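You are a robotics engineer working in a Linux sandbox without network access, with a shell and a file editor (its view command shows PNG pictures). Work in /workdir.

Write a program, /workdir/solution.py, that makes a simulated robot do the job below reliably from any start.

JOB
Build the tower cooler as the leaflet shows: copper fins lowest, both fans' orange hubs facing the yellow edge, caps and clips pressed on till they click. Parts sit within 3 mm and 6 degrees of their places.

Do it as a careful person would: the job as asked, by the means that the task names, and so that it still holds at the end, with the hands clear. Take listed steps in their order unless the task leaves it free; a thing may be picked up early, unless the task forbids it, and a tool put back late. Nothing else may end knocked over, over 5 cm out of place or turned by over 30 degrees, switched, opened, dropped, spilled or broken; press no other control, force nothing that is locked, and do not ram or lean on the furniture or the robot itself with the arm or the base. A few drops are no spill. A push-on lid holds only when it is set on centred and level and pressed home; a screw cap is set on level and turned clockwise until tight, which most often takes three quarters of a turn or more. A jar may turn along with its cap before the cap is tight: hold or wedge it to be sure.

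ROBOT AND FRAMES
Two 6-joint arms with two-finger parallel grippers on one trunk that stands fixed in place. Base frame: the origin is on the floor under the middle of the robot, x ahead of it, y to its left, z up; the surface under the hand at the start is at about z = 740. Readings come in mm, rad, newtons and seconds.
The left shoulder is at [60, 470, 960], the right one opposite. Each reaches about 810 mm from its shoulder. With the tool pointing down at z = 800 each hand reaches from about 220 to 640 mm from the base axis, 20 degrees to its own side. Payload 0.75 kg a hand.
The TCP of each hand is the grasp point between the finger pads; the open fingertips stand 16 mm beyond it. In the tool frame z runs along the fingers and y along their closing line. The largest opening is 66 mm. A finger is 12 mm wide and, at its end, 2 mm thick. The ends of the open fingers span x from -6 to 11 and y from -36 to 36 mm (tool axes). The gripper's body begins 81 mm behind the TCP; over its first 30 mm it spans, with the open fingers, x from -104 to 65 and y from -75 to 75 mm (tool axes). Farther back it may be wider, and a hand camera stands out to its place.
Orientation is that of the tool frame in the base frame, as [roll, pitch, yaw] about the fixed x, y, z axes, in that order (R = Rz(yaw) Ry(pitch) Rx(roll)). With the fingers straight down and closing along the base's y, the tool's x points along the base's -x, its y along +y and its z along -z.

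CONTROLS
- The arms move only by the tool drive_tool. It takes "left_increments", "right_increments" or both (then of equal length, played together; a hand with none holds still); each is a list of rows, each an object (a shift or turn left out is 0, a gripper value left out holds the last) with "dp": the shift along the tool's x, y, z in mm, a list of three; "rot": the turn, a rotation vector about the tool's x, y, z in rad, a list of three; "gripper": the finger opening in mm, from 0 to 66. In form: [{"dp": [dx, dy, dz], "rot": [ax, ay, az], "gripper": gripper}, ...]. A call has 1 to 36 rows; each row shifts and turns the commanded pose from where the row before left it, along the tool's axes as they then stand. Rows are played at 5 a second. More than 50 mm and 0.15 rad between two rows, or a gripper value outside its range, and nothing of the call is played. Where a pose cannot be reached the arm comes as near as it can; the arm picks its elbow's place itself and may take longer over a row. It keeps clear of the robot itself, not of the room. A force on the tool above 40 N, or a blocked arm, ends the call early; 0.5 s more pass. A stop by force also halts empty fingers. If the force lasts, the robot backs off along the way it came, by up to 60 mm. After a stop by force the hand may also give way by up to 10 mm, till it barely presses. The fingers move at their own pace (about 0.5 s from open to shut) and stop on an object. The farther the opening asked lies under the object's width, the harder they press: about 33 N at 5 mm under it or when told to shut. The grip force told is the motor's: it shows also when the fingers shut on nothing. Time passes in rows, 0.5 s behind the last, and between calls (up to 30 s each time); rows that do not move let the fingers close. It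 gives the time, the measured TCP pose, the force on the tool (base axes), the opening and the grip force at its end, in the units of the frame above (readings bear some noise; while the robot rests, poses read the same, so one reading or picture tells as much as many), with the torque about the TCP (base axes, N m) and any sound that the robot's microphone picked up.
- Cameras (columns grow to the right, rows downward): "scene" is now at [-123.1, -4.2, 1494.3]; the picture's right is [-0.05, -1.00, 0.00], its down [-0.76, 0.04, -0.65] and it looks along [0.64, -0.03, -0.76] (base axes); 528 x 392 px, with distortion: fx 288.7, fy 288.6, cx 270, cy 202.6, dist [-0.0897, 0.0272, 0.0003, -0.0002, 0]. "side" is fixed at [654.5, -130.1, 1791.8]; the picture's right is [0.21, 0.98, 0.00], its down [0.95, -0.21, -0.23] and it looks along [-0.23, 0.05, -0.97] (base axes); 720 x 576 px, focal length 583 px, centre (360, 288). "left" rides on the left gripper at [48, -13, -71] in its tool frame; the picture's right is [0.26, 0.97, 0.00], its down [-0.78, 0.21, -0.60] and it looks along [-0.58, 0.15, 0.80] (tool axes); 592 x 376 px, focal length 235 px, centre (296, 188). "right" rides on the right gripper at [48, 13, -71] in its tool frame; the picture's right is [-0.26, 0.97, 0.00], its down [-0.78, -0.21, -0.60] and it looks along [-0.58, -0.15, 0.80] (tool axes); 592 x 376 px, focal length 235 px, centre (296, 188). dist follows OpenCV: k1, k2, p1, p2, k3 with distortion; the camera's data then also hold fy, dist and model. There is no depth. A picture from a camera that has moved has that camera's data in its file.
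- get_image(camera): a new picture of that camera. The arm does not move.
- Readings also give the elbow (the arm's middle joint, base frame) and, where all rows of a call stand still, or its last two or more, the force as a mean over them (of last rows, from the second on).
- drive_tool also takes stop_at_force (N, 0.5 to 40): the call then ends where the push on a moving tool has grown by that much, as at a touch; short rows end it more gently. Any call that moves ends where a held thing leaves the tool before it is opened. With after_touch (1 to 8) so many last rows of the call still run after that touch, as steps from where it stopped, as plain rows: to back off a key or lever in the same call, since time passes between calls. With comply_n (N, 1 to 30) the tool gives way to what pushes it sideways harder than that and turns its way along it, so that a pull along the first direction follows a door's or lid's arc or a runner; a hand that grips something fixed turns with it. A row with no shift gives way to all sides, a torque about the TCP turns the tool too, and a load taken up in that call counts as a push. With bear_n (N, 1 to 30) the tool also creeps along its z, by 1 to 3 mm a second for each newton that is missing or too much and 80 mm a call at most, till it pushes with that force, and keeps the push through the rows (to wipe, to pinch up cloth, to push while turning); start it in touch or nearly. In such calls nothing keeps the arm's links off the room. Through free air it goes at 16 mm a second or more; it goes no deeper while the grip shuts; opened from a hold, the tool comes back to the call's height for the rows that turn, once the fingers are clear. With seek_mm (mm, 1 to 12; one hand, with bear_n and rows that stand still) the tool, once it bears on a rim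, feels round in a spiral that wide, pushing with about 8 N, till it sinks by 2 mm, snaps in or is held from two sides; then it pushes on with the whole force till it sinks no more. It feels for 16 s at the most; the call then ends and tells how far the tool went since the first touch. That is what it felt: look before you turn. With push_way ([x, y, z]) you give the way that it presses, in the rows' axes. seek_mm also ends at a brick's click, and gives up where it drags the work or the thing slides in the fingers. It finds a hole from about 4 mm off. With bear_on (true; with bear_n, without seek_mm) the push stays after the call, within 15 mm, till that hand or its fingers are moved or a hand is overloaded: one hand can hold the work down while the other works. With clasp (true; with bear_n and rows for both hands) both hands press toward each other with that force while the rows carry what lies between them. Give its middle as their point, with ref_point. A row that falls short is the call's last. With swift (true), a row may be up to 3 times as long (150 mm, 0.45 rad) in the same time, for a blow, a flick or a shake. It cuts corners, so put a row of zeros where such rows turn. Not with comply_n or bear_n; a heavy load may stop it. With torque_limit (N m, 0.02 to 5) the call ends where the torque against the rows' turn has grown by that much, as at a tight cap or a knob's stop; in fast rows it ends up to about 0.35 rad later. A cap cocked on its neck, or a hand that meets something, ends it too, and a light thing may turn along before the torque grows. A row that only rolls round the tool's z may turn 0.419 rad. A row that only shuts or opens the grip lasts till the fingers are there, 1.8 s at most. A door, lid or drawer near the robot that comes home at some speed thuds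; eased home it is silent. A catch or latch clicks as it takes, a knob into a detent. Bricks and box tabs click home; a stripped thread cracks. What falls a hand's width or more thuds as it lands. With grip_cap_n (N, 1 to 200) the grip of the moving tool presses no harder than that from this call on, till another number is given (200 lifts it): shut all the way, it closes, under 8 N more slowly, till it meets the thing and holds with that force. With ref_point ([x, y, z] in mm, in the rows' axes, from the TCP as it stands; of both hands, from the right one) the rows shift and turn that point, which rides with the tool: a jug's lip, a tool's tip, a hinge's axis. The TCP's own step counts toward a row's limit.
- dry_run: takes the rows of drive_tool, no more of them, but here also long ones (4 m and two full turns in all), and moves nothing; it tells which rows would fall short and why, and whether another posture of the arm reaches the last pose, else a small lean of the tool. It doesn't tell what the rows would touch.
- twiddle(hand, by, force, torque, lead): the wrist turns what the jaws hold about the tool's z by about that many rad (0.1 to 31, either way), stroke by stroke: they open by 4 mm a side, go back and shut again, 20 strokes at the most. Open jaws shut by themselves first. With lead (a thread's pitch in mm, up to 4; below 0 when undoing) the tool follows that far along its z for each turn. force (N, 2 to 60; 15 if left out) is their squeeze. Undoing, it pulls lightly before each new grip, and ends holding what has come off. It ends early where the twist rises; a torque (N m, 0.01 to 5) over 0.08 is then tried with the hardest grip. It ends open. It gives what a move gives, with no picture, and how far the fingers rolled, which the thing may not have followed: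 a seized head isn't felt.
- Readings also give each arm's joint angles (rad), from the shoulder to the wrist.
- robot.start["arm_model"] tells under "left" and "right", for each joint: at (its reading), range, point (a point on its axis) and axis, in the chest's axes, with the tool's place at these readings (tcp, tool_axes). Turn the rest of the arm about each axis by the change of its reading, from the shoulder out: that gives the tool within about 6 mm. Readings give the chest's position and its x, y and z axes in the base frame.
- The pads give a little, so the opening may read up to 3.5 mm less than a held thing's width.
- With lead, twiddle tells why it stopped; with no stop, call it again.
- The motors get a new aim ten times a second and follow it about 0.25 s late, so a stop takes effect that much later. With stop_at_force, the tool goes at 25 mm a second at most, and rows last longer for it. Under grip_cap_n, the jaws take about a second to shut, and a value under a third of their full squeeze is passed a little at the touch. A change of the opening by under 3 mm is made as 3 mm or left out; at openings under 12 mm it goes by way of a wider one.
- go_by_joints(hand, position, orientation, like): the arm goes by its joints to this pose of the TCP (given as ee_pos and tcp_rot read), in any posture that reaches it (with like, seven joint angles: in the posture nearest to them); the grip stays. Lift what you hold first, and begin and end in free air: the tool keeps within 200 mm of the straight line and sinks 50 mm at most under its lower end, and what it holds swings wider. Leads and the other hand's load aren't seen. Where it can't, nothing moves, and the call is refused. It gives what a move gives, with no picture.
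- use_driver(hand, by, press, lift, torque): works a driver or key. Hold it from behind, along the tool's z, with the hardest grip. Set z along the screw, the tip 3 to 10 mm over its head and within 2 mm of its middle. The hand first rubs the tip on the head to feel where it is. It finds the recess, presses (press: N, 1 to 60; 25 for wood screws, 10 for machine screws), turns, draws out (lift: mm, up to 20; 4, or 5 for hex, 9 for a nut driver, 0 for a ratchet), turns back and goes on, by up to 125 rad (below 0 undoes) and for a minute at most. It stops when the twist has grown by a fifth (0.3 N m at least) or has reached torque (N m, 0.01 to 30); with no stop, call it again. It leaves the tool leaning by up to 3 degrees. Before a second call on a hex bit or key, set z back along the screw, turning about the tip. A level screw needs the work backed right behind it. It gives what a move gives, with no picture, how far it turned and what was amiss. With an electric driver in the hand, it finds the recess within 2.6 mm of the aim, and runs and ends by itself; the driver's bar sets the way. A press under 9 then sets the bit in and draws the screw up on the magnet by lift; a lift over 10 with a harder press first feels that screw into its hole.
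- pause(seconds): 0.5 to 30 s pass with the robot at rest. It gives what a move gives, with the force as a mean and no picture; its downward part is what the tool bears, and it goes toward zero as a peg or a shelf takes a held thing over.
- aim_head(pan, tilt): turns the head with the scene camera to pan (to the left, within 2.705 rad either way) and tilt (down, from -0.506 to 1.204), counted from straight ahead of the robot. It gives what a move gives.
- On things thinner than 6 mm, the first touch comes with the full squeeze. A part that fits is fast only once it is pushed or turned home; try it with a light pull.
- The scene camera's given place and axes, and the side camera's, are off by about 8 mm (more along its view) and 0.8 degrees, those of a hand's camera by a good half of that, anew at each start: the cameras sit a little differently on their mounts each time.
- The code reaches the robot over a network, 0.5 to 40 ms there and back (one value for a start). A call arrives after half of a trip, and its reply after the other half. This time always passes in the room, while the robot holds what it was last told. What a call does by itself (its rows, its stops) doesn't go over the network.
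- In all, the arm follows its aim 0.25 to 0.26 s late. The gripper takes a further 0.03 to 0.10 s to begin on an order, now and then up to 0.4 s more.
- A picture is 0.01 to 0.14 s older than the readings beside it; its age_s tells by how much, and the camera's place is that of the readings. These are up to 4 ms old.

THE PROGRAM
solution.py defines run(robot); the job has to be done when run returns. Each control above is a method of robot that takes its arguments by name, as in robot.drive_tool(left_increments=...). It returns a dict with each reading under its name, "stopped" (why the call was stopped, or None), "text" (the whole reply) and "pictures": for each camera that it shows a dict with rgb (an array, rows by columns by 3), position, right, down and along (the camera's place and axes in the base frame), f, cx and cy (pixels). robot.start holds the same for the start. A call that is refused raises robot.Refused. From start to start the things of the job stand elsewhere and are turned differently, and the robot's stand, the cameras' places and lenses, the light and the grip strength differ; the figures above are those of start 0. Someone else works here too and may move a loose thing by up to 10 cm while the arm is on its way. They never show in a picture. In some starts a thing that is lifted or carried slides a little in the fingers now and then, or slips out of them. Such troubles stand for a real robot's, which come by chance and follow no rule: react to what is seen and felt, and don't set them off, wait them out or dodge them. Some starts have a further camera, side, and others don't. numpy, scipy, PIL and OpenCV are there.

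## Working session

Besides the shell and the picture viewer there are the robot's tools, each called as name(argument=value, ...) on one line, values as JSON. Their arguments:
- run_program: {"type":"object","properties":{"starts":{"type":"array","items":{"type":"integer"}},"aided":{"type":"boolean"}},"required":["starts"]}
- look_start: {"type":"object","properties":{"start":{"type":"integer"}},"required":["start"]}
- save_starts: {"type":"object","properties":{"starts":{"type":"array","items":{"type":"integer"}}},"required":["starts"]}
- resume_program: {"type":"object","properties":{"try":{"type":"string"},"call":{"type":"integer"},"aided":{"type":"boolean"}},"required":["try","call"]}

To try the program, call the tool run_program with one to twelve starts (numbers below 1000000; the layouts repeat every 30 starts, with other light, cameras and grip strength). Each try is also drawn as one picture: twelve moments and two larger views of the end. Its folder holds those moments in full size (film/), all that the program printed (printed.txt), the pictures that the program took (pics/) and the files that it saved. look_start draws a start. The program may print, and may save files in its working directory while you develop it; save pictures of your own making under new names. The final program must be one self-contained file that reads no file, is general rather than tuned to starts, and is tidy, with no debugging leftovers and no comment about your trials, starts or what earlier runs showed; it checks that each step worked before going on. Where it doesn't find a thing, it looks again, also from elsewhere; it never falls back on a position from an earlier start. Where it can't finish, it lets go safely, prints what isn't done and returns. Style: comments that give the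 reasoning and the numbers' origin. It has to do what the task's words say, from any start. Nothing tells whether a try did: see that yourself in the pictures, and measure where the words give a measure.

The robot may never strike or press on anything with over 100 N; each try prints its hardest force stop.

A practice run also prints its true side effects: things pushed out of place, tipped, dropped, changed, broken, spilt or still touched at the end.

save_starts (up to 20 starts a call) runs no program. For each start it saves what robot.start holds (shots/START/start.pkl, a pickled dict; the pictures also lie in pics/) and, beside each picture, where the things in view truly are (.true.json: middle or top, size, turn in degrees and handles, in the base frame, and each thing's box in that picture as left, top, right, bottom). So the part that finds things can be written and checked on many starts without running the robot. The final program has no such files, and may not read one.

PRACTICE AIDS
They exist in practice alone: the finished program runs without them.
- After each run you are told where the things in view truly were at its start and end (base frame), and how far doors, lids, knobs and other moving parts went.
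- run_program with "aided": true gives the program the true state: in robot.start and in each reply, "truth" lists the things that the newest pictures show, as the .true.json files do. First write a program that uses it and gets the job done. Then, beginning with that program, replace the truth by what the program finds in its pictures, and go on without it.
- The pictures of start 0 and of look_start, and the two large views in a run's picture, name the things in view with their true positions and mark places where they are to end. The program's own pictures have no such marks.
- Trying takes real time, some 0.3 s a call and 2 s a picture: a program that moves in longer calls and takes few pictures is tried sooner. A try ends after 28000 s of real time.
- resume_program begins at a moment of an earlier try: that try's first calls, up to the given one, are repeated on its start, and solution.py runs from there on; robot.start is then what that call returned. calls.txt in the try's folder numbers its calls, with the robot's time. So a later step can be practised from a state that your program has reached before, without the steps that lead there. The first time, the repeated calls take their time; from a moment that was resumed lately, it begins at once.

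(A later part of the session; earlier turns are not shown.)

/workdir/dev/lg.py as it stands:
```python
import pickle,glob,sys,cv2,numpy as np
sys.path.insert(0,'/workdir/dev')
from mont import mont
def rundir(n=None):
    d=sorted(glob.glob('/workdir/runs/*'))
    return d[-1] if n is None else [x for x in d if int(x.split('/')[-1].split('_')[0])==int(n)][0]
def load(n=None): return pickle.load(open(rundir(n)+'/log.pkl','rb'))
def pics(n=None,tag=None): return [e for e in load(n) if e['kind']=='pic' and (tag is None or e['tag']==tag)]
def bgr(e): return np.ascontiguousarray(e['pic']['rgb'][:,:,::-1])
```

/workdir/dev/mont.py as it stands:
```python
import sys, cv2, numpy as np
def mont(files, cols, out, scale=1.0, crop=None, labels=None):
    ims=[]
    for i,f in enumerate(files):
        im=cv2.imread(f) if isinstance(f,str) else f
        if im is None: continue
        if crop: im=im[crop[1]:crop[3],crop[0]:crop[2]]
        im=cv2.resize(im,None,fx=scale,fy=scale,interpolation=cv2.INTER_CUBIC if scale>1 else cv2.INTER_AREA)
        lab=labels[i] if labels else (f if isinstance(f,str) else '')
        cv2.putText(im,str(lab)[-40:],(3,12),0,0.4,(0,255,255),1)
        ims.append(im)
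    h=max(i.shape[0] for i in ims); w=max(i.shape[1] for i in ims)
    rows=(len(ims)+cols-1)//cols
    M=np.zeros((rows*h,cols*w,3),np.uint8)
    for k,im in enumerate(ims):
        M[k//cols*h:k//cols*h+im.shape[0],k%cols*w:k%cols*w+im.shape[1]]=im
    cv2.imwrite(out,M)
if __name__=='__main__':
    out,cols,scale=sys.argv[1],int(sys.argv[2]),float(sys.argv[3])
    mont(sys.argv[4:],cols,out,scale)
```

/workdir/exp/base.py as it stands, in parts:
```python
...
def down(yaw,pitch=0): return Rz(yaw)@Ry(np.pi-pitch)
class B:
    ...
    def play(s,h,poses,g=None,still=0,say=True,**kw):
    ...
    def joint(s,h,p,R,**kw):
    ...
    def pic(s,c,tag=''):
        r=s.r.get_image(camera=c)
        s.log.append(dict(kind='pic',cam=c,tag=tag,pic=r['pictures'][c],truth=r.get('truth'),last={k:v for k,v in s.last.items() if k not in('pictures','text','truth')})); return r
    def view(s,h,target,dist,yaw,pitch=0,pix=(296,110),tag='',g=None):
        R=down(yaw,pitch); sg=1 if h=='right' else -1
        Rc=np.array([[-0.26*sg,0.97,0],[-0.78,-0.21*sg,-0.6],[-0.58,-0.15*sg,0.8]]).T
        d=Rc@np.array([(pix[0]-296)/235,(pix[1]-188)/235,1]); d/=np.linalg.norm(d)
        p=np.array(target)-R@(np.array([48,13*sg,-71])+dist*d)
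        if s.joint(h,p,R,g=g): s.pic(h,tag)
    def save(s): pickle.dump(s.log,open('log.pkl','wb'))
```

View /workdir/v/m1.png

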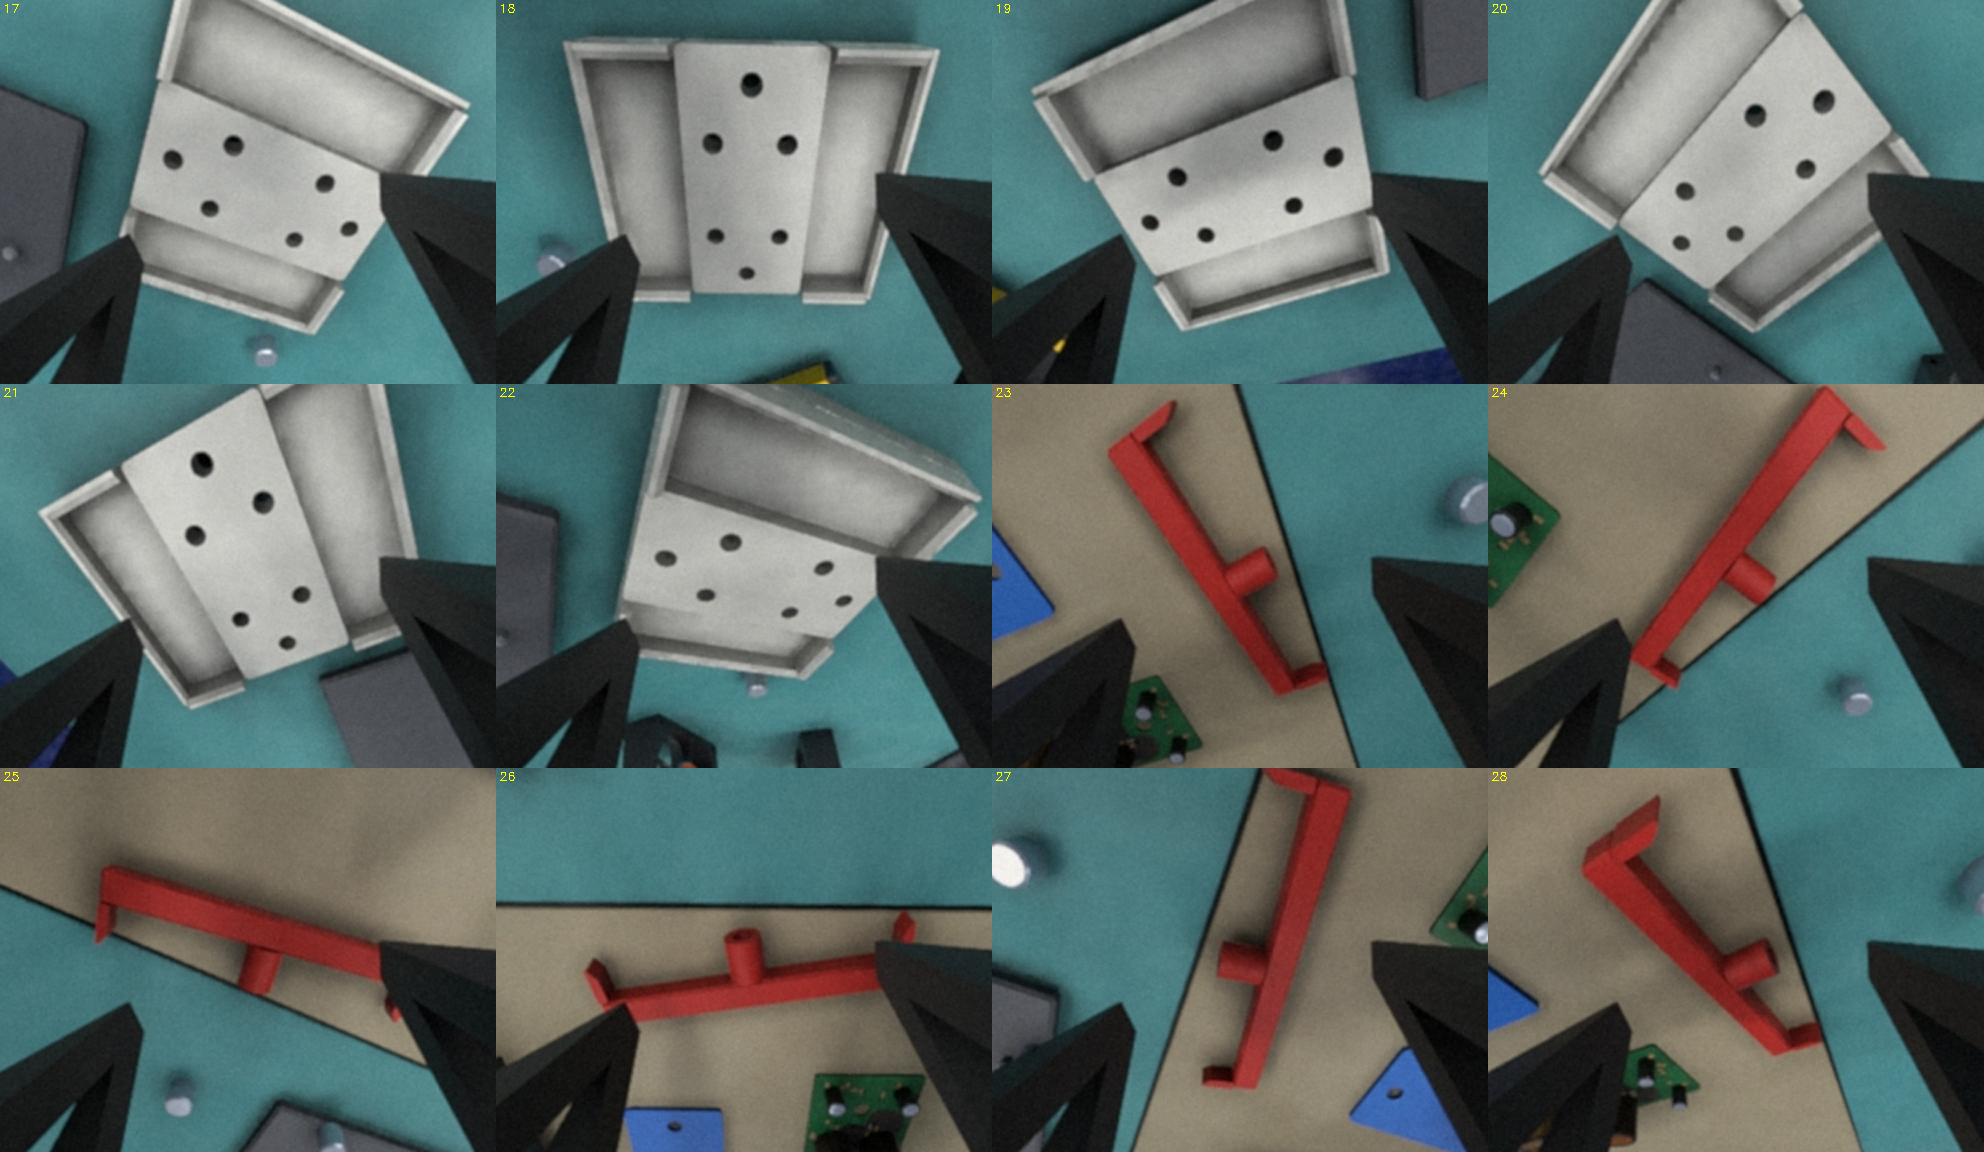

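View /workdir/v/m2.png

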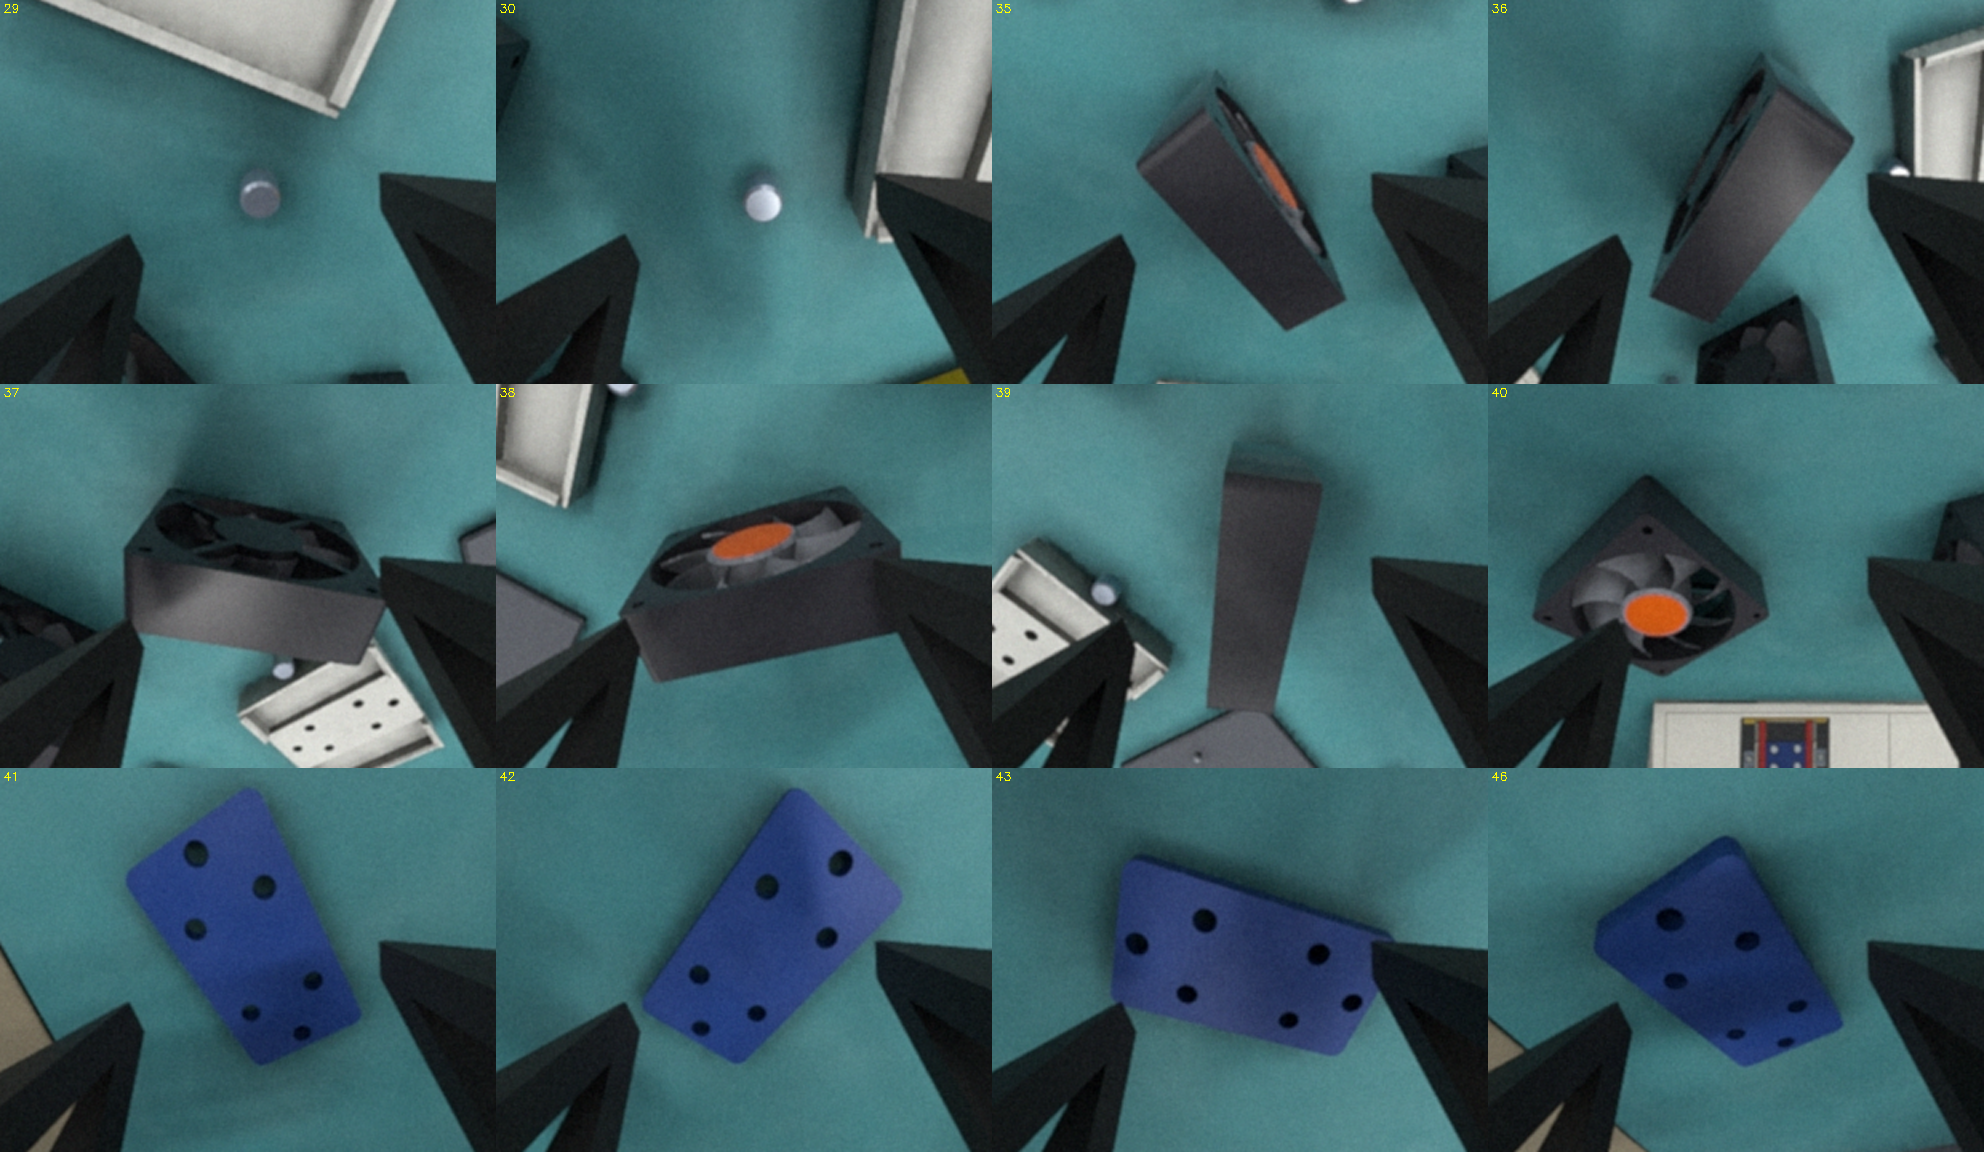

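```bash
cd /workdir
cat > src/a_geom.py <<'EOF'
import cv2
import numpy as np
from scipy.spatial.transform import Rotation

# ======================================================================================
# Geometry.  Lengths are in mm, angles in rad, and a pose is a 4 x 4 matrix.
# ======================================================================================
DEG = np.pi / 180
UP = np.array([0.0, 0.0, 1.0])
norm = np.linalg.norm
inv = np.linalg.inv


def unit(v):
    v = np.asarray(v, float)
    return v / np.maximum(norm(v, axis=-1, keepdims=True), 1e-12)


def wrap(a, period=2 * np.pi):
    return (a + period / 2) % period - period / 2


def shift(x=0.0, y=0.0, z=0.0):
    T = np.eye(4)
    T[:3, 3] = x, y, z
    return T


def turn(x=0.0, y=0.0, z=0.0):
    """The pose turned by this rotation vector."""
    T = np.eye(4)
    T[:3, :3] = cv2.Rodrigues(np.array([x, y, z], float))[0]
    return T


def step(v):
    """The pose for a six-vector: a shift, then a rotation vector."""
    return shift(*v[:3]) @ turn(*v[3:])


def offset(A, B):
    """The six-vector that leads from pose A to pose B, in A's axes."""
    D = inv(A) @ B
    return np.r_[D[:3, 3], Rotation.from_matrix(D[:3, :3]).as_rotvec()]


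def carry(T, points):
    return np.asarray(points, float) @ T[:3, :3].T + T[:3, 3]


def heading(T, axis=0):
    return np.arctan2(T[1, axis], T[0, axis])


def lean(T):
    """The angle between a pose's z axis and the vertical."""
    return np.arccos(np.clip(T[2, 2], -1, 1))


def level(T, z=None):
    """The same place and heading, standing upright (and at height z, if given)."""
    return shift(T[0, 3], T[1, 3], T[2, 3] if z is None else z) @ turn(z=heading(T))


EOF
cat > src/b_shape.py <<'EOF'
# ======================================================================================
# Shapes: convex solids, and points on their edges to look for in pictures.
# ======================================================================================
def rectangle(x0, x1, y0, y1, radius=0.0):
    if not radius:
        return np.array([[x1, y0], [x1, y1], [x0, y1], [x0, y0]], float)
    a = np.linspace(-90, 0, 4) * DEG
    corners = rectangle(x0 + radius, x1 - radius, y0 + radius, y1 - radius)
    return np.vstack([c + radius * np.c_[np.cos(a + k * np.pi / 2), np.sin(a + k * np.pi / 2)]
                      for k, c in enumerate(corners)])


def circle(x, y, radius, sides=20):
    a = np.arange(sides) * 2 * np.pi / sides
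    return np.c_[x + radius * np.cos(a), y + radius * np.sin(a)]


class Shape:
    """A union of convex solids.  Each edge point has a place, a tangent, the normals of its
    two faces, a flag for a crease (else it shows only as an outline) and a weight."""

    def __init__(self, spacing=2.5):
        self.spacing = spacing
        self.solids = []
        self.edges = np.zeros((0, 14))

    def line(self, a, b, n1, n2, crease=True, weight=1.0):
        length = norm(b - a)
        n = int(length / self.spacing + 0.77) or 1
        at = a + np.outer((np.arange(n) + 0.5) / n, b - a)
        rest = np.r_[unit(b - a), n1, n2, crease, weight * min(1.0, 2 * length / n / self.spacing)]
        if weight:
            self.edges = np.vstack([self.edges, np.c_[at, np.tile(rest, (n, 1))]])

    def prism(self, outline, z0, z1, top=None, frame=np.eye(4), weights=(1.0, 1.0, 1.0)):
        """A solid between two anticlockwise outlines; weights: lower rim, sides, upper rim."""
        n = len(outline)
        low = carry(frame, np.c_[outline, np.full(n, z0)])
        high = carry(frame, np.c_[outline if top is None else top, np.full(n, z1)])
        up = frame[:3, 2]
        sides = unit(np.cross(np.roll(low, -1, 0) - low, high - low))
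        for i in range(n):
            j = (i + 1) % n
            self.line(low[i], low[j], sides[i], -up, weight=weights[0])
            self.line(low[i], high[i], sides[i - 1], sides[i], sides[i - 1] @ sides[i] < 0.8, weights[1])
            self.line(high[i], high[j], sides[i], up, weight=weights[2])
        normals = np.vstack([sides, up, -up])
        self.solids.append((normals, (normals * np.vstack([low, high[0], low[0]])).sum(1), np.vstack([low, high])))
        return self

    def mark(self, outline, z, frame=np.eye(4), weight=1.0):
        """The rim of a hole or of a painted patch on a flat face."""
        at = carry(frame, np.c_[outline, np.full(len(outline), z)])
        for a, b in zip(at, np.roll(at, -1, 0)):
            self.line(a, b, frame[:3, 2], frame[:3, 2], weight=weight)
        return self

    def add(self, other, T=np.eye(4), weight=1.0):
        R = T[:3, :3]
        if weight:
            e = other.edges.copy()
            e[:, :12] = (e[:, :12].reshape(-1, 4, 3) @ R.T).reshape(-1, 12)
            e[:, :3] += T[:3, 3]
            e[:, 13] *= weight
            self.edges = np.vstack([self.edges, e])
        for normals, levels, corners in other.solids:
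            self.solids.append((normals @ R.T, levels + normals @ R.T @ T[:3, 3], carry(T, corners)))
        return self

    def hides(self, eye, points, margin=-0.15):
        """Which points have a solid between them and the eye (solids grown by margin)."""
        hidden = np.zeros(len(points), bool)
        rays = points - eye
        for normals, levels, _ in self.solids:
            rate = rays @ normals.T
            t = (levels + margin - normals @ eye) / np.where(np.abs(rate) < 1e-9, 1e-9, rate)
            enter = np.where(rate < 0, t, 0).max(1)
            leave = np.where(rate >= 0, t, 1).min(1)
            hidden |= enter < leave
        return hidden

    def depth(self, points):
        """About how far each point lies inside the shape; negative outside."""
        return np.max([(levels - points @ normals.T).min(1) for normals, levels, _ in self.solids], axis=0)

    def seen_from(self, eye):
        e = self.edges
        front1 = ((eye - e[:, :3]) * e[:, 6:9]).sum(1) > 0
        front2 = ((eye - e[:, :3]) * e[:, 9:12]).sum(1) > 0
        e = e[(front1 != front2) | (front1 & (e[:, 12] > 0))]
        return e[~self.hides(eye, e[:, :3])]


EOF
cat > dev/meas.py <<'EOF'
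import sys; sys.path.insert(0,'/workdir/dev')
from lg import *
for f in ('a_geom','b_shape'): exec(open(f'/workdir/src/{f}.py').read())
np.set_printoptions(precision=2,suppress=True,linewidth=200)
F,CX,CY=234.9,295.5,187.5
def camT(p):
    T=np.eye(4); T[:3,:3]=Rotation.from_matrix(np.c_[p['right'],p['down'],p['along']]).as_matrix(); T[:3,3]=p['position']; return T
def proj(X): return X[...,:2]/X[...,2:]*F+[CX,CY]
def prep(rgb): return cv2.GaussianBlur(rgb.astype(np.float32),(0,0),0.6)
def fingermask(rgb):
    g=cv2.GaussianBlur(rgb.max(2),(0,0),1)
    m=np.zeros(g.shape,np.uint8)
    return m
def search(img,uv,n,k,nc=3):
    t=np.c_[-n[:,1],n[:,0]]; s=np.arange(-k-1,k+1.01,0.5)
    prof=0
    for a in (-1.2,0,1.2):
        P=(uv[:,None]+n[:,None]*s[None,:,None]+a*t[:,None]).astype(np.float32)
        prof=prof+cv2.remap(img,P[...,0],P[...,1],cv2.INTER_LINEAR,borderMode=cv2.BORDER_REPLICATE)/3
    g=norm(prof[:,2:]-prof[:,:-2],axis=2); s=s[1:-1]
    a,b,c=g[:,:-2],g[:,1:-1],g[:,2:]
    pk=np.where((b>a)&(b>=c),b,0); pos=s[1:-1]+0.25*(a-c)/np.minimum(a-2*b+c,-1e-6)
    o=np.argsort(-pk,1)[:,:nc]
    return np.take_along_axis(pos,o,1),np.take_along_axis(pk,o,1)
def visidx(sh,T,mask=None):
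    eye=inv(T)[:3,3]; e=sh.edges
    f1=((eye-e[:,:3])*e[:,6:9]).sum(1)>0; f2=((eye-e[:,:3])*e[:,9:12]).sum(1)>0
    I=np.nonzero((f1!=f2)|(f1&(e[:,12]>0)))[0]; I=I[~sh.hides(eye,e[I,:3])]
    X=carry(T,e[I,:3]); uv=proj(X); ok=(X[:,2]>5)&(uv[:,0]>3)&(uv[:,0]<588)&(uv[:,1]>3)&(uv[:,1]<372)
    I=I[ok]; uv=uv[ok]
    if mask is not None: I=I[mask[uv[:,1].round().astype(int),uv[:,0].round().astype(int)]==0]
    return I
def lin(sh,T,I):
    e=sh.edges[I]; X=carry(T,e[:,:3]); uv=proj(X); t=unit(proj(carry(T,e[:,:3]+0.1*e[:,3:6]))-uv); n=np.c_[t[:,1],-t[:,0]]
    g=F/X[:,2:]*np.c_[n,-(n*X[:,:2]).sum(1)/X[:,2]]@T[:3,:3]
    return uv,n,np.c_[g,np.cross(e[:,:3],g)],g,e[:,13]
def soft(pos,st,r,sig):
    d=pos-r[:,None]; w=(st**2/(st**2+8**2))*np.exp(-0.5*(d/sig)**2)*np.sqrt(st/(st.max(1,keepdims=True)+1e-6)); W=w.sum(1)
    return (w*pos).sum(1)/(W+1e-9),W/(W+0.15)
def fit(img,sh,T,mask=None,ks=(10,6,3,2),prior=(20,20,20,.1,.1,.2)):
    T0=T; L=np.diag(1/np.array(prior)**2)
    for k in ks:
        I=visidx(sh,T,mask)
        if len(I)<10: return T,0
        uv,n,J,g,w0=lin(sh,T,I); pos,st=search(img,uv,n,k); x=np.zeros(6); x0=offset(T0,T)
        for sig in np.geomspace(k*.6,k*.25,6):
            m,w=soft(pos,st,J@x,sig); w=w*w0/(sig**2*4)
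            x=np.linalg.solve(J.T@(J*w[:,None])+L,J.T@(w*m)-L@x0)
        T=T@step(x)
    m,w=soft(pos,st,J@x,0.6)
    return T,(w*w0).sum()/w0.sum()
def coarse(img,sh,T,mask,rng=30,yaws=(0,)):
    gx=cv2.Sobel(img,-1,1,0)/8; gy=cv2.Sobel(img,-1,0,1)/8
    maps=[]
    for a in np.arange(8)*np.pi/8:
        g=norm(gx*np.cos(a)+gy*np.sin(a),axis=2); g=g/(g+8); g=cv2.GaussianBlur(cv2.dilate(g,np.ones((3,3))),(0,0),1); maps.append(g)
    maps=np.array(maps); best=(-1,None)
    for yaw in yaws:
      for dz in (-8,0,8):
        T1=T@turn(z=yaw)@shift(z=dz); I=visidx(sh,T1)[::2]; uv,n,J,g,w=lin(sh,T1,I); b=(np.arctan2(n[:,1],n[:,0])/np.pi*8).round().astype(int)%8
        D=np.mgrid[-rng:rng+1:1.5,-rng:rng+1:1.5].reshape(2,-1).T; D=np.c_[D,0*D[:,0]]
        U=proj(carry(T1,sh.edges[I,:3])[None]+(D@T1[:3,:3].T)[:,None]).round().astype(int)
        sc=(maps[b[None],U[...,1].clip(0,375),U[...,0].clip(0,591)]*w).sum(1)/w.sum(); i=sc.argmax()
        if sc[i]>best[0]: best=(sc[i],T1@shift(*D[i]))
    return best[1]
def draw(rgb,sh,T,z=4,mask=None,crop=True):
    I=visidx(sh,T,mask); uv=proj(carry(T,sh.edges[I,:3]))
    im=cv2.resize(np.ascontiguousarray(rgb[:,:,::-1]),None,fx=z,fy=z,interpolation=cv2.INTER_CUBIC)
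    for u in uv: cv2.circle(im,tuple(((u+.5)*z-.5).round().astype(int)),1,(0,255,0),-1)
    if crop and len(uv):
        a=((uv.min(0)-8).clip(0)*z).astype(int); b=((uv.max(0)+8)*z).astype(int); im=im[a[1]:b[1],a[0]:b[0]]
    return im
def bundle(imgs,Ts,masks,build,P,free,its=(3,2,2,1.5,1.5)):
    P=dict(P); Ts=list(Ts); m=len(free)
    for k in its:
        sh=build(P); D=[]
        for f in free:
            for eps in (1e-3,-1e-3):
                s2=build({**P,f:P[f]+eps})
                if len(s2.edges)==len(sh.edges): break
            D.append((s2.edges[:,:3]-sh.edges[:,:3])/eps)
        rows=[]
        for i,(img,T,mask) in enumerate(zip(imgs,Ts,masks)):
            I=visidx(sh,T,mask); uv,n,J,g,w0=lin(sh,T,I); pos,st=search(img,uv,n,k)
            A=np.zeros((len(I),m+6*len(Ts))); A[:,m+6*i:m+6*i+6]=J
            for j in range(m): A[:,j]=(g*D[j][I]).sum(1)
            rows.append((A,pos,st,w0))
        A,pos,st,w0=[np.concatenate(c) for c in zip(*rows)]; x=np.zeros(A.shape[1])
        for sig in np.geomspace(k*.6,k*.3,6):
            mm,w=soft(pos,st,A@x,sig); w=w*w0
            H=A.T@(A*w[:,None])+np.eye(len(x))*0.3; x=np.linalg.solve(H,A.T@(w*mm))
        for j,f in enumerate(free): P[f]+=x[j]
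        Ts=[T@step(x[m+6*i:m+6*i+6]) for i,T in enumerate(Ts)]
    sd=np.sqrt(np.diag(inv(H)))[:m]*0.5
    print('rms',np.sqrt((w*(mm-A@x)**2).sum()/w.sum()).round(2),'inl',(w.sum()/w0.sum()).round(2),{f:f'{P[f]:.2f}+-{s:.2f}' for f,s in zip(free,sd)})
    return P,Ts
def truthT(e,name,near=None):
    L=[t for t in e['truth'] if t['name']==name]
    if not L: return None
    if near is not None: L.sort(key=lambda t:norm(np.array(t['centre'][:2])-near[:2]))
    t=L[0]; return shift(t['centre'][0],t['centre'][1],t['foot_top_z'][0])@turn(z=t['yaw']*DEG)
def fmask(es):
    m=np.max([e['pic']['rgb'].max(2) for e in es],0); m=np.sort([e['pic']['rgb'].max(2) for e in es],0)[int(len(es)*.8)]
    return cv2.dilate((cv2.GaussianBlur(m,(0,0),1)<70).astype(np.uint8),np.ones((7,7)))
EOF
cat > dev/m1.py <<'EOF'
exec(open('/workdir/dev/meas.py').read())
P=pics(5); mask=fmask([e for e in P if e['cam']=='right'])
def holes(p): return [(sx*p['hx'],sy*p['hy']) for sx in(-1,1) for sy in(-1,1)]+[(-p['ex'],0),(p['ex'],0)]
def cover(p):
    s=Shape(); s.prism(rectangle(-40,40,-p['w'],p['w'],p['r']),0,p['h'])
    for x,y in holes(p): s.mark(circle(x,y,p['hr']),p['h'])
    return s
def run(es,name,build,p,free,out,yaws=(0,),z=3,pre=np.eye(4),cols=3):
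    imgs=[prep(e['pic']['rgb']) for e in es]; Ts=[]; sh=build(p)
    for e,img in zip(es,imgs):
        T=inv(camT(e['pic']))@truthT(e,name,np.array(e['last'][e['cam']+'_ee_pos']))@pre; T1=coarse(img,sh,T,mask,yaws=yaws); T1,sc=fit(img,sh,T1,mask); Ts.append(T1)
    p,Ts=bundle(imgs,Ts,[mask]*len(es),build,p,free); sh=build(p)
    Ts=[fit(img,sh,T,mask)[0] for img,T in zip(imgs,Ts)]
    p,Ts=bundle(imgs,Ts,[mask]*len(es),build,p,free); sh=build(p)
    for e,T in zip(es,Ts):
        C=truthT(e,name,np.array(e['last'][e['cam']+'_ee_pos']))@pre@inv(T); C0=camT(e['pic'])
        print('  cam err',C[:3,3]-C0[:3,3],Rotation.from_matrix(C[:3,:3]@C0[:3,:3].T).as_rotvec()/DEG)
    mont([draw(e['pic']['rgb'],sh,T,z,mask) for e,T in zip(es,Ts)][:6],cols,out)
    return p
if __name__=='__main__':
    run(P[41:47],'top cover',cover,dict(w=22,r=4,h=8,hx=17,hy=11,ex=32,hr=3.3),['w','r','h','hx','hy','ex','hr'],'v/m1.png',yaws=(-.06,0,.06))
    def core(p):
        s=Shape(); s.prism(rectangle(-65,65,-p['w'],p['w']),0,p['h'])
        s.mark(rectangle(-p['sx'],p['sx'],-p['s0'],-p['s1']),p['h'])
        s.prism(rectangle(-p['bx'],p['bx'],-p['by'],p['by']),p['h'],p['bh'])
        for sg in(-1,1): s.prism(rectangle(*sorted([sg*p['bx'],sg*p['tx']]),-p['ty'],p['ty']),p['h'],p['th'])
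        for i,(x,y) in enumerate(holes(p)):
            H=p['H'] if i<4 else p['H2']; r=p['r'] if i<4 else p['r2']
            s.prism(circle(x,y,r),p['bh'],H-p['c'],weights=(1,1,0)); s.prism(circle(x,y,r),H-p['c'],H,top=circle(x,y,p['rt']))
        return s
    p=dict(w=55,h=10,sx=62,s0=55,s1=46,bx=40,by=20,bh=22,tx=62,ty=12,th=13,hx=17,hy=11,ex=32,H=112,H2=112,r=3,r2=3,c=1.5,rt=2)
    run(P[2:11],'cooler core',core,p,[k for k in p if k!='H'],'v/m2.png',yaws=(-.06,0,.06))
EOF
python3 dev/m1.py
```

```text
rms 0.22 inl 0.79 {'w': '21.99+-0.02', 'r': '4.11+-0.08', 'h': '7.71+-0.10', 'hx': '16.99+-0.02', 'hy': '11.97+-0.02', 'ex': '33.98+-0.03', 'hr': '3.23+-0.01'}
rms 0.22 inl 0.79 {'w': '21.99+-0.02', 'r': '4.11+-0.08', 'h': '7.71+-0.10', 'hx': '16.99+-0.02', 'hy': '11.97+-0.02', 'ex': '33.98+-0.03', 'hr': '3.22+-0.01'}
  cam err [ 0.65 -3.67  2.91] [ 1.26  0.04 -0.66]
  cam err [ 1.69 -3.48  1.42] [ 1.5   0.21 -0.73]
  cam err [ 2.   -1.29  1.81] [ 0.98  0.58 -0.7 ]
  cam err [ 0.4  -2.79  3.52] [ 1.07  0.43 -0.69]
  cam err [ 0.98 -0.91  2.21] [ 0.63  0.7  -0.62]
  cam err [-0.16 -3.01  2.34] [ 1.15  0.06 -1.35]
rms 0.37 inl 0.7 {'w': '55.92+-0.03', 'h': '14.85+-0.10', 'sx': '61.30+-0.07', 's0': '56.11+-0.03', 's1': '47.86+-0.03', 'bx': '39.71+-0.03', 'by': '19.63+-0.02', 'bh': '27.83+-0.09', 'tx': '64.36+-0.06', 'ty': '11.61+-0.03', 'th': '22.81+-0.15', 'hx': '17.19+-0.02', 'hy': '12.08+-0.01', 'ex': '34.41+-0.03', 'H2': '111.96+-0.05', 'r': '2.78+-0.01', 'r2': '2.77+-0.01', 'c': '2.35+-0.05', 'rt': '1.75+-0.01'}
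rms 0.37 inl 0.7 {'w': '56.00+-0.03', 'h': '14.90+-0.10', 'sx': '61.38+-0.07', 's0': '56.18+-0.03', 's1': '47.93+-0.03', 'bx': '39.73+-0.03', 'by': '19.66+-0.02', 'bh': '27.80+-0.09', 'tx': '64.52+-0.05', 'ty': '11.62+-0.03', 'th': '23.39+-0.14', 'hx': '17.23+-0.02', 'hy': '12.11+-0.01', 'ex': '34.48+-0.03', 'H2': '111.99+-0.05', 'r': '2.79+-0.01', 'r2': '2.78+-0.01', 'c': '2.35+-0.05', 'rt': '1.76+-0.01'}
  cam err [ 0.48 -2.98  5.25] [ 0.56  0.77 -1.45]
  cam err [ 3.31 -3.37  3.44] [ 0.77  0.92 -1.06]
  cam err [ 3.79 -3.33  3.21] [ 0.91  1.06 -1.13]
  cam err [ 3.68 -1.44  2.93] [ 0.48  1.27 -0.91]
  cam err [ 2.15 -2.71  4.43] [ 0.4   0.84 -0.8 ]
  cam err [ 1.33 -2.5   4.3 ] [ 0.24  0.81 -0.9 ]
  cam err [ 2.18 -1.38  4.18] [ 0.31  1.08 -0.87]
  cam err [-0.17 -5.19  2.09] [ 0.67  0.55 -1.41]
  cam err [ 0.85 -6.05  2.68] [ 0.76  0.68 -1.34]
```

View /workdir/v/m2.png

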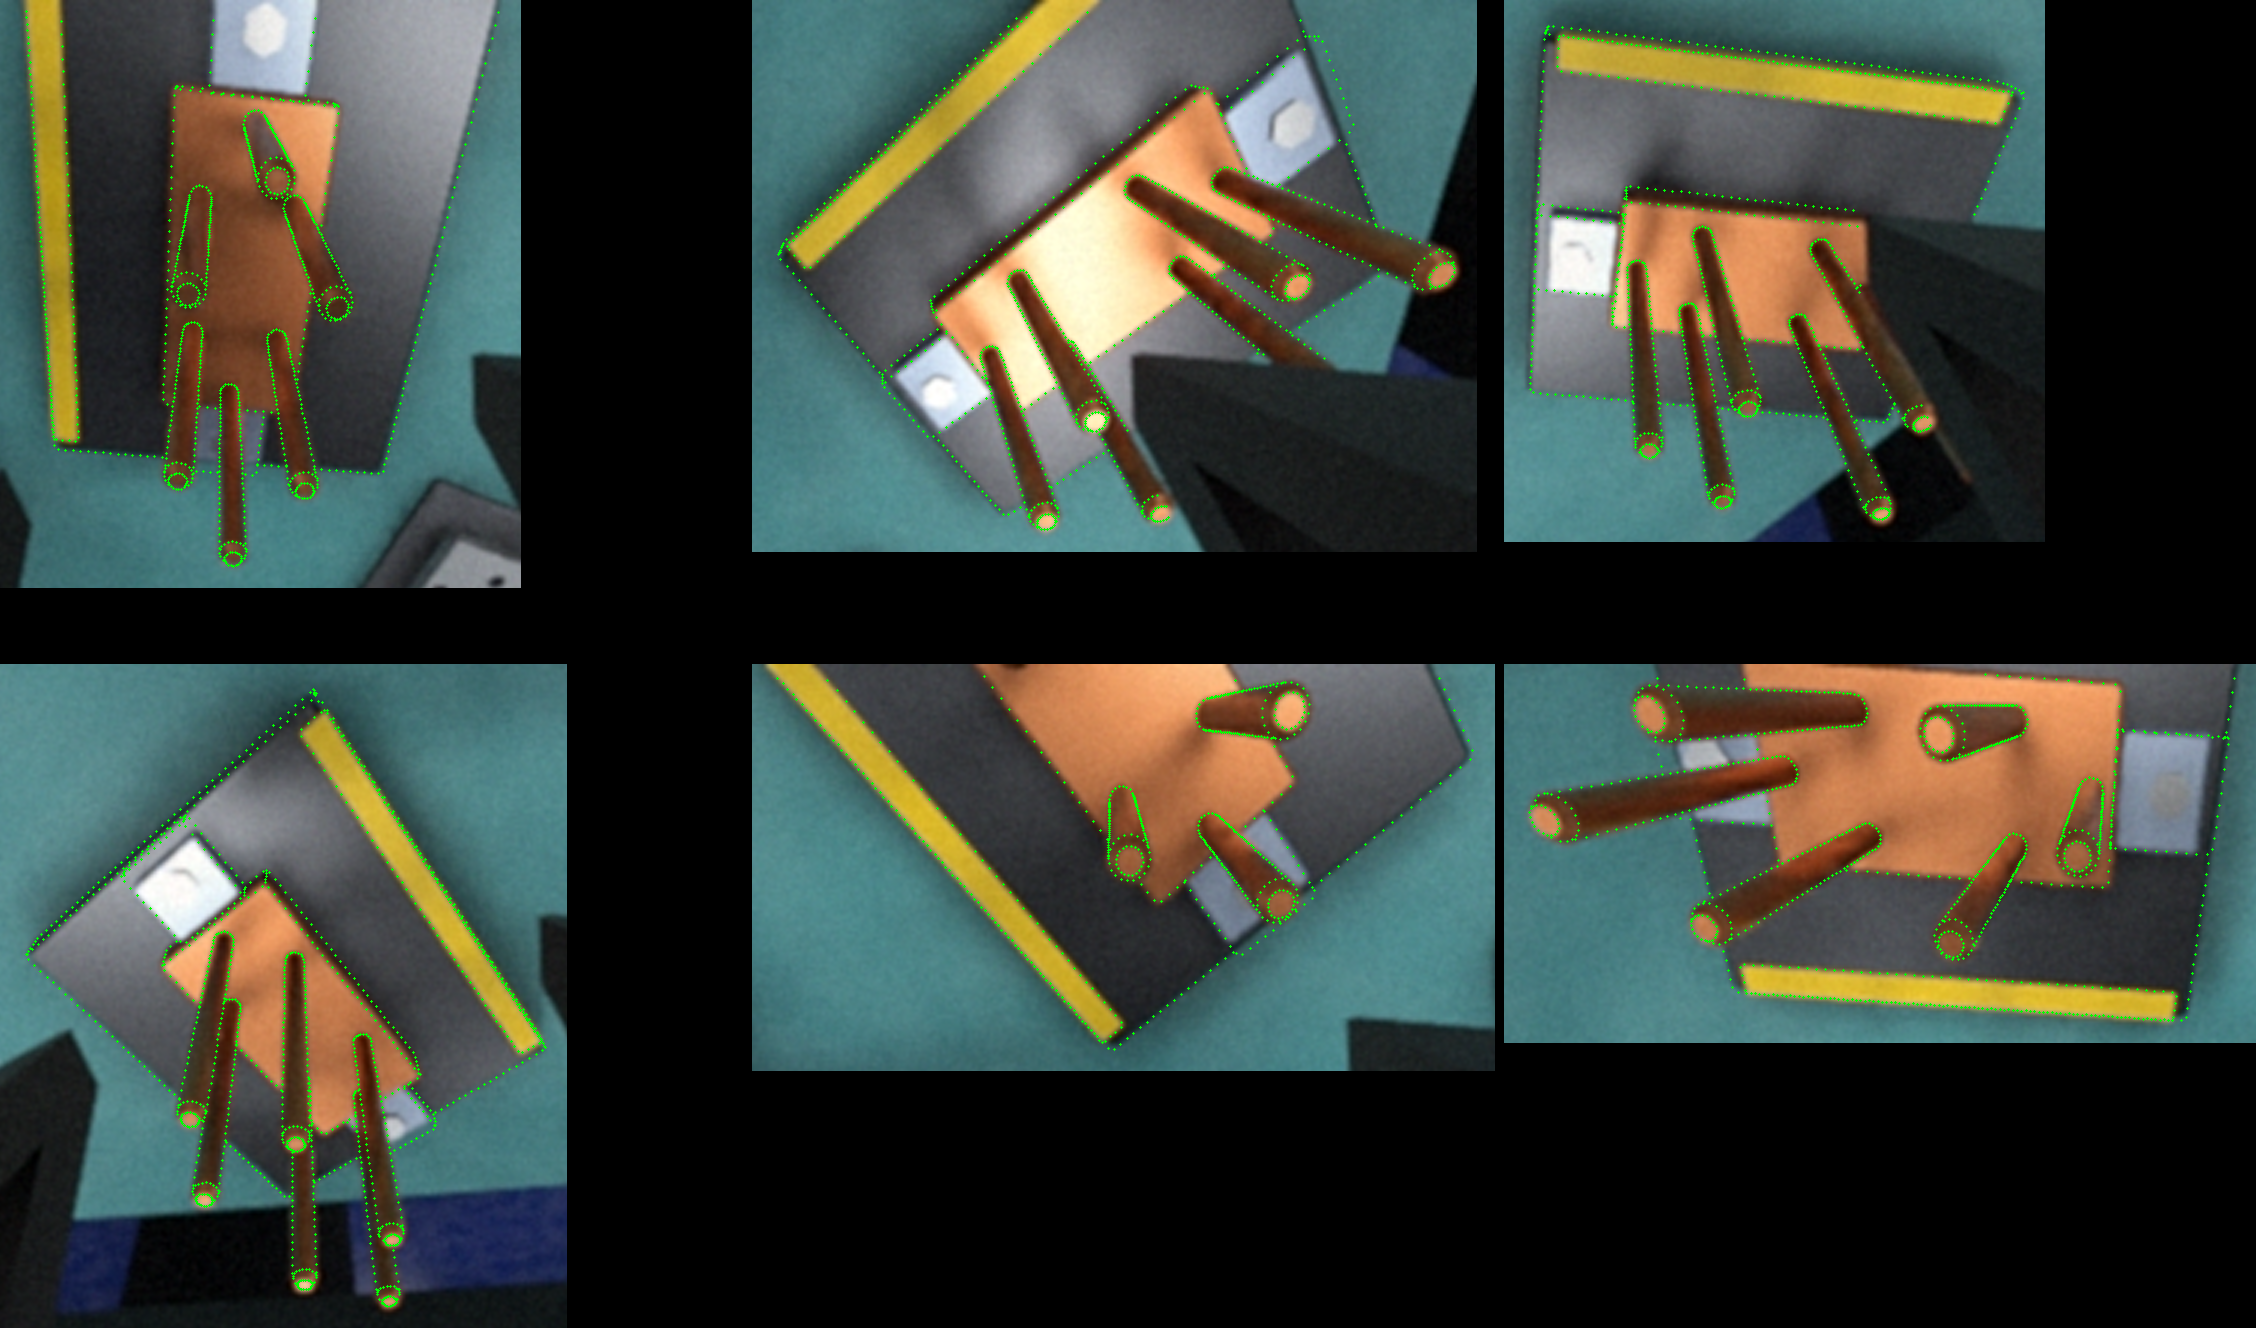

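```bash
cd /workdir; cat > exp/e4.py <<'EOF'
def run(robot):
    b=B(robot)
    b.joint('left',[250,450,1000],down(0))
    h='right'
    b.joint(h,[560,-290,900],down(0.3))
    for g in (66,55,44,33,22,12,0):
        b.play(h,[b.cmd[h]]*4,g=g); b.pic(h,'finger')
    b.play(h,[b.cmd[h]]*4,g=66)
    c=np.array([518,-254,755]); az=0.44
    for yaw,pitch,dist in ((0,0,130),(1.2,0,130),(2.4,0,130),(-1.2,0,130),(-2.4,0,130),(0,0.5,160),(0.5,0.5,160),(-0.5,0.5,160)):
        b.view(h,c,dist,az+yaw,pitch,tag='fan cradle',pix=(296,130))
    b.joint(h,[461,-392,880],down(0.2))
    c=np.array([461,-392,754]); az=0.2
    for yaw,pitch,dist in ((0,0,125),(1.2,0,125),(2.4,0,125),(2.9,0,125),(-1.2,0,125),(-2.4,0,125)):
        b.view(h,c,dist,az+yaw,pitch,tag='fan clip',pix=(296,130))
    b.joint(h,[400,-392,920],down(0.2))
    c=np.array([311,-354,790]); az=0.43
    for yaw,pitch,dist in ((0,0,150),(1.2,0,150),(2.4,0,150),(-1.2,0,150),(-2.4,0,150),(0,0.5,190)):
        b.view(h,c,dist,az+yaw,pitch,tag='cooler fan',pix=(296,130))
    b.joint(h,[330,-200,960],down(0.7))
    r=b.pic('side'); c=np.array([t for t in r['truth'] if t['name']=='cooler core'][0]['centre'])
    b.joint(h,[c[0],c[1],920],down(0.8))
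    r=b.pic(h); c=np.array([t for t in r['truth'] if t['name']=='cooler core'][0]['centre']); az=np.arctan2(c[1]+470,c[0]-60)
    for yaw in (0,0.8,1.6,2.4,-0.8,-1.6,-2.4):
        b.view(h,c+[0,0,10],170,az+yaw,0,tag='core',pix=(296,110))
    b.joint(h,[c[0]-30,c[1]-60,960],down(az))
    for yaw in (-0.6,0,0.6):
        b.view(h,c+[0,0,15],200,az+yaw,0.6,tag='core',pix=(296,130))
    b.joint(h,[300,-300,1000],down(0.6))
    h='left'
    b.joint(h,[300,150,900],down(-0.9))
    for g in (66,55,44,33,22,12,0):
        b.play(h,[b.cmd[h]]*4,g=g); b.pic(h,'finger')
    b.play(h,[b.cmd[h]]*4,g=66)
    c=np.array([411,216,763]); az=-0.6
    for yaw,pitch,dist in ((0,0,125),(1.2,0,125),(2.4,0,125),(-1.2,0,125),(-2.4,0,125),(0,0.6,150)):
        b.view(h,c,dist,az+yaw,pitch,tag='pack',pix=(296,130))
    b.joint(h,[380,90,960],down(0))
    b.joint('right',[370,-90,1000],down(np.pi/2-0.2,0.9))
    for yaw in (0,0.8,np.pi/2,-np.pi/2):
        b.joint(h,[380,90,960],down(yaw)); b.pic('right','hand')
    b.save()
EOF
cat exp/base.py exp/e4.py > solution.py
```

```text
(no output)
```

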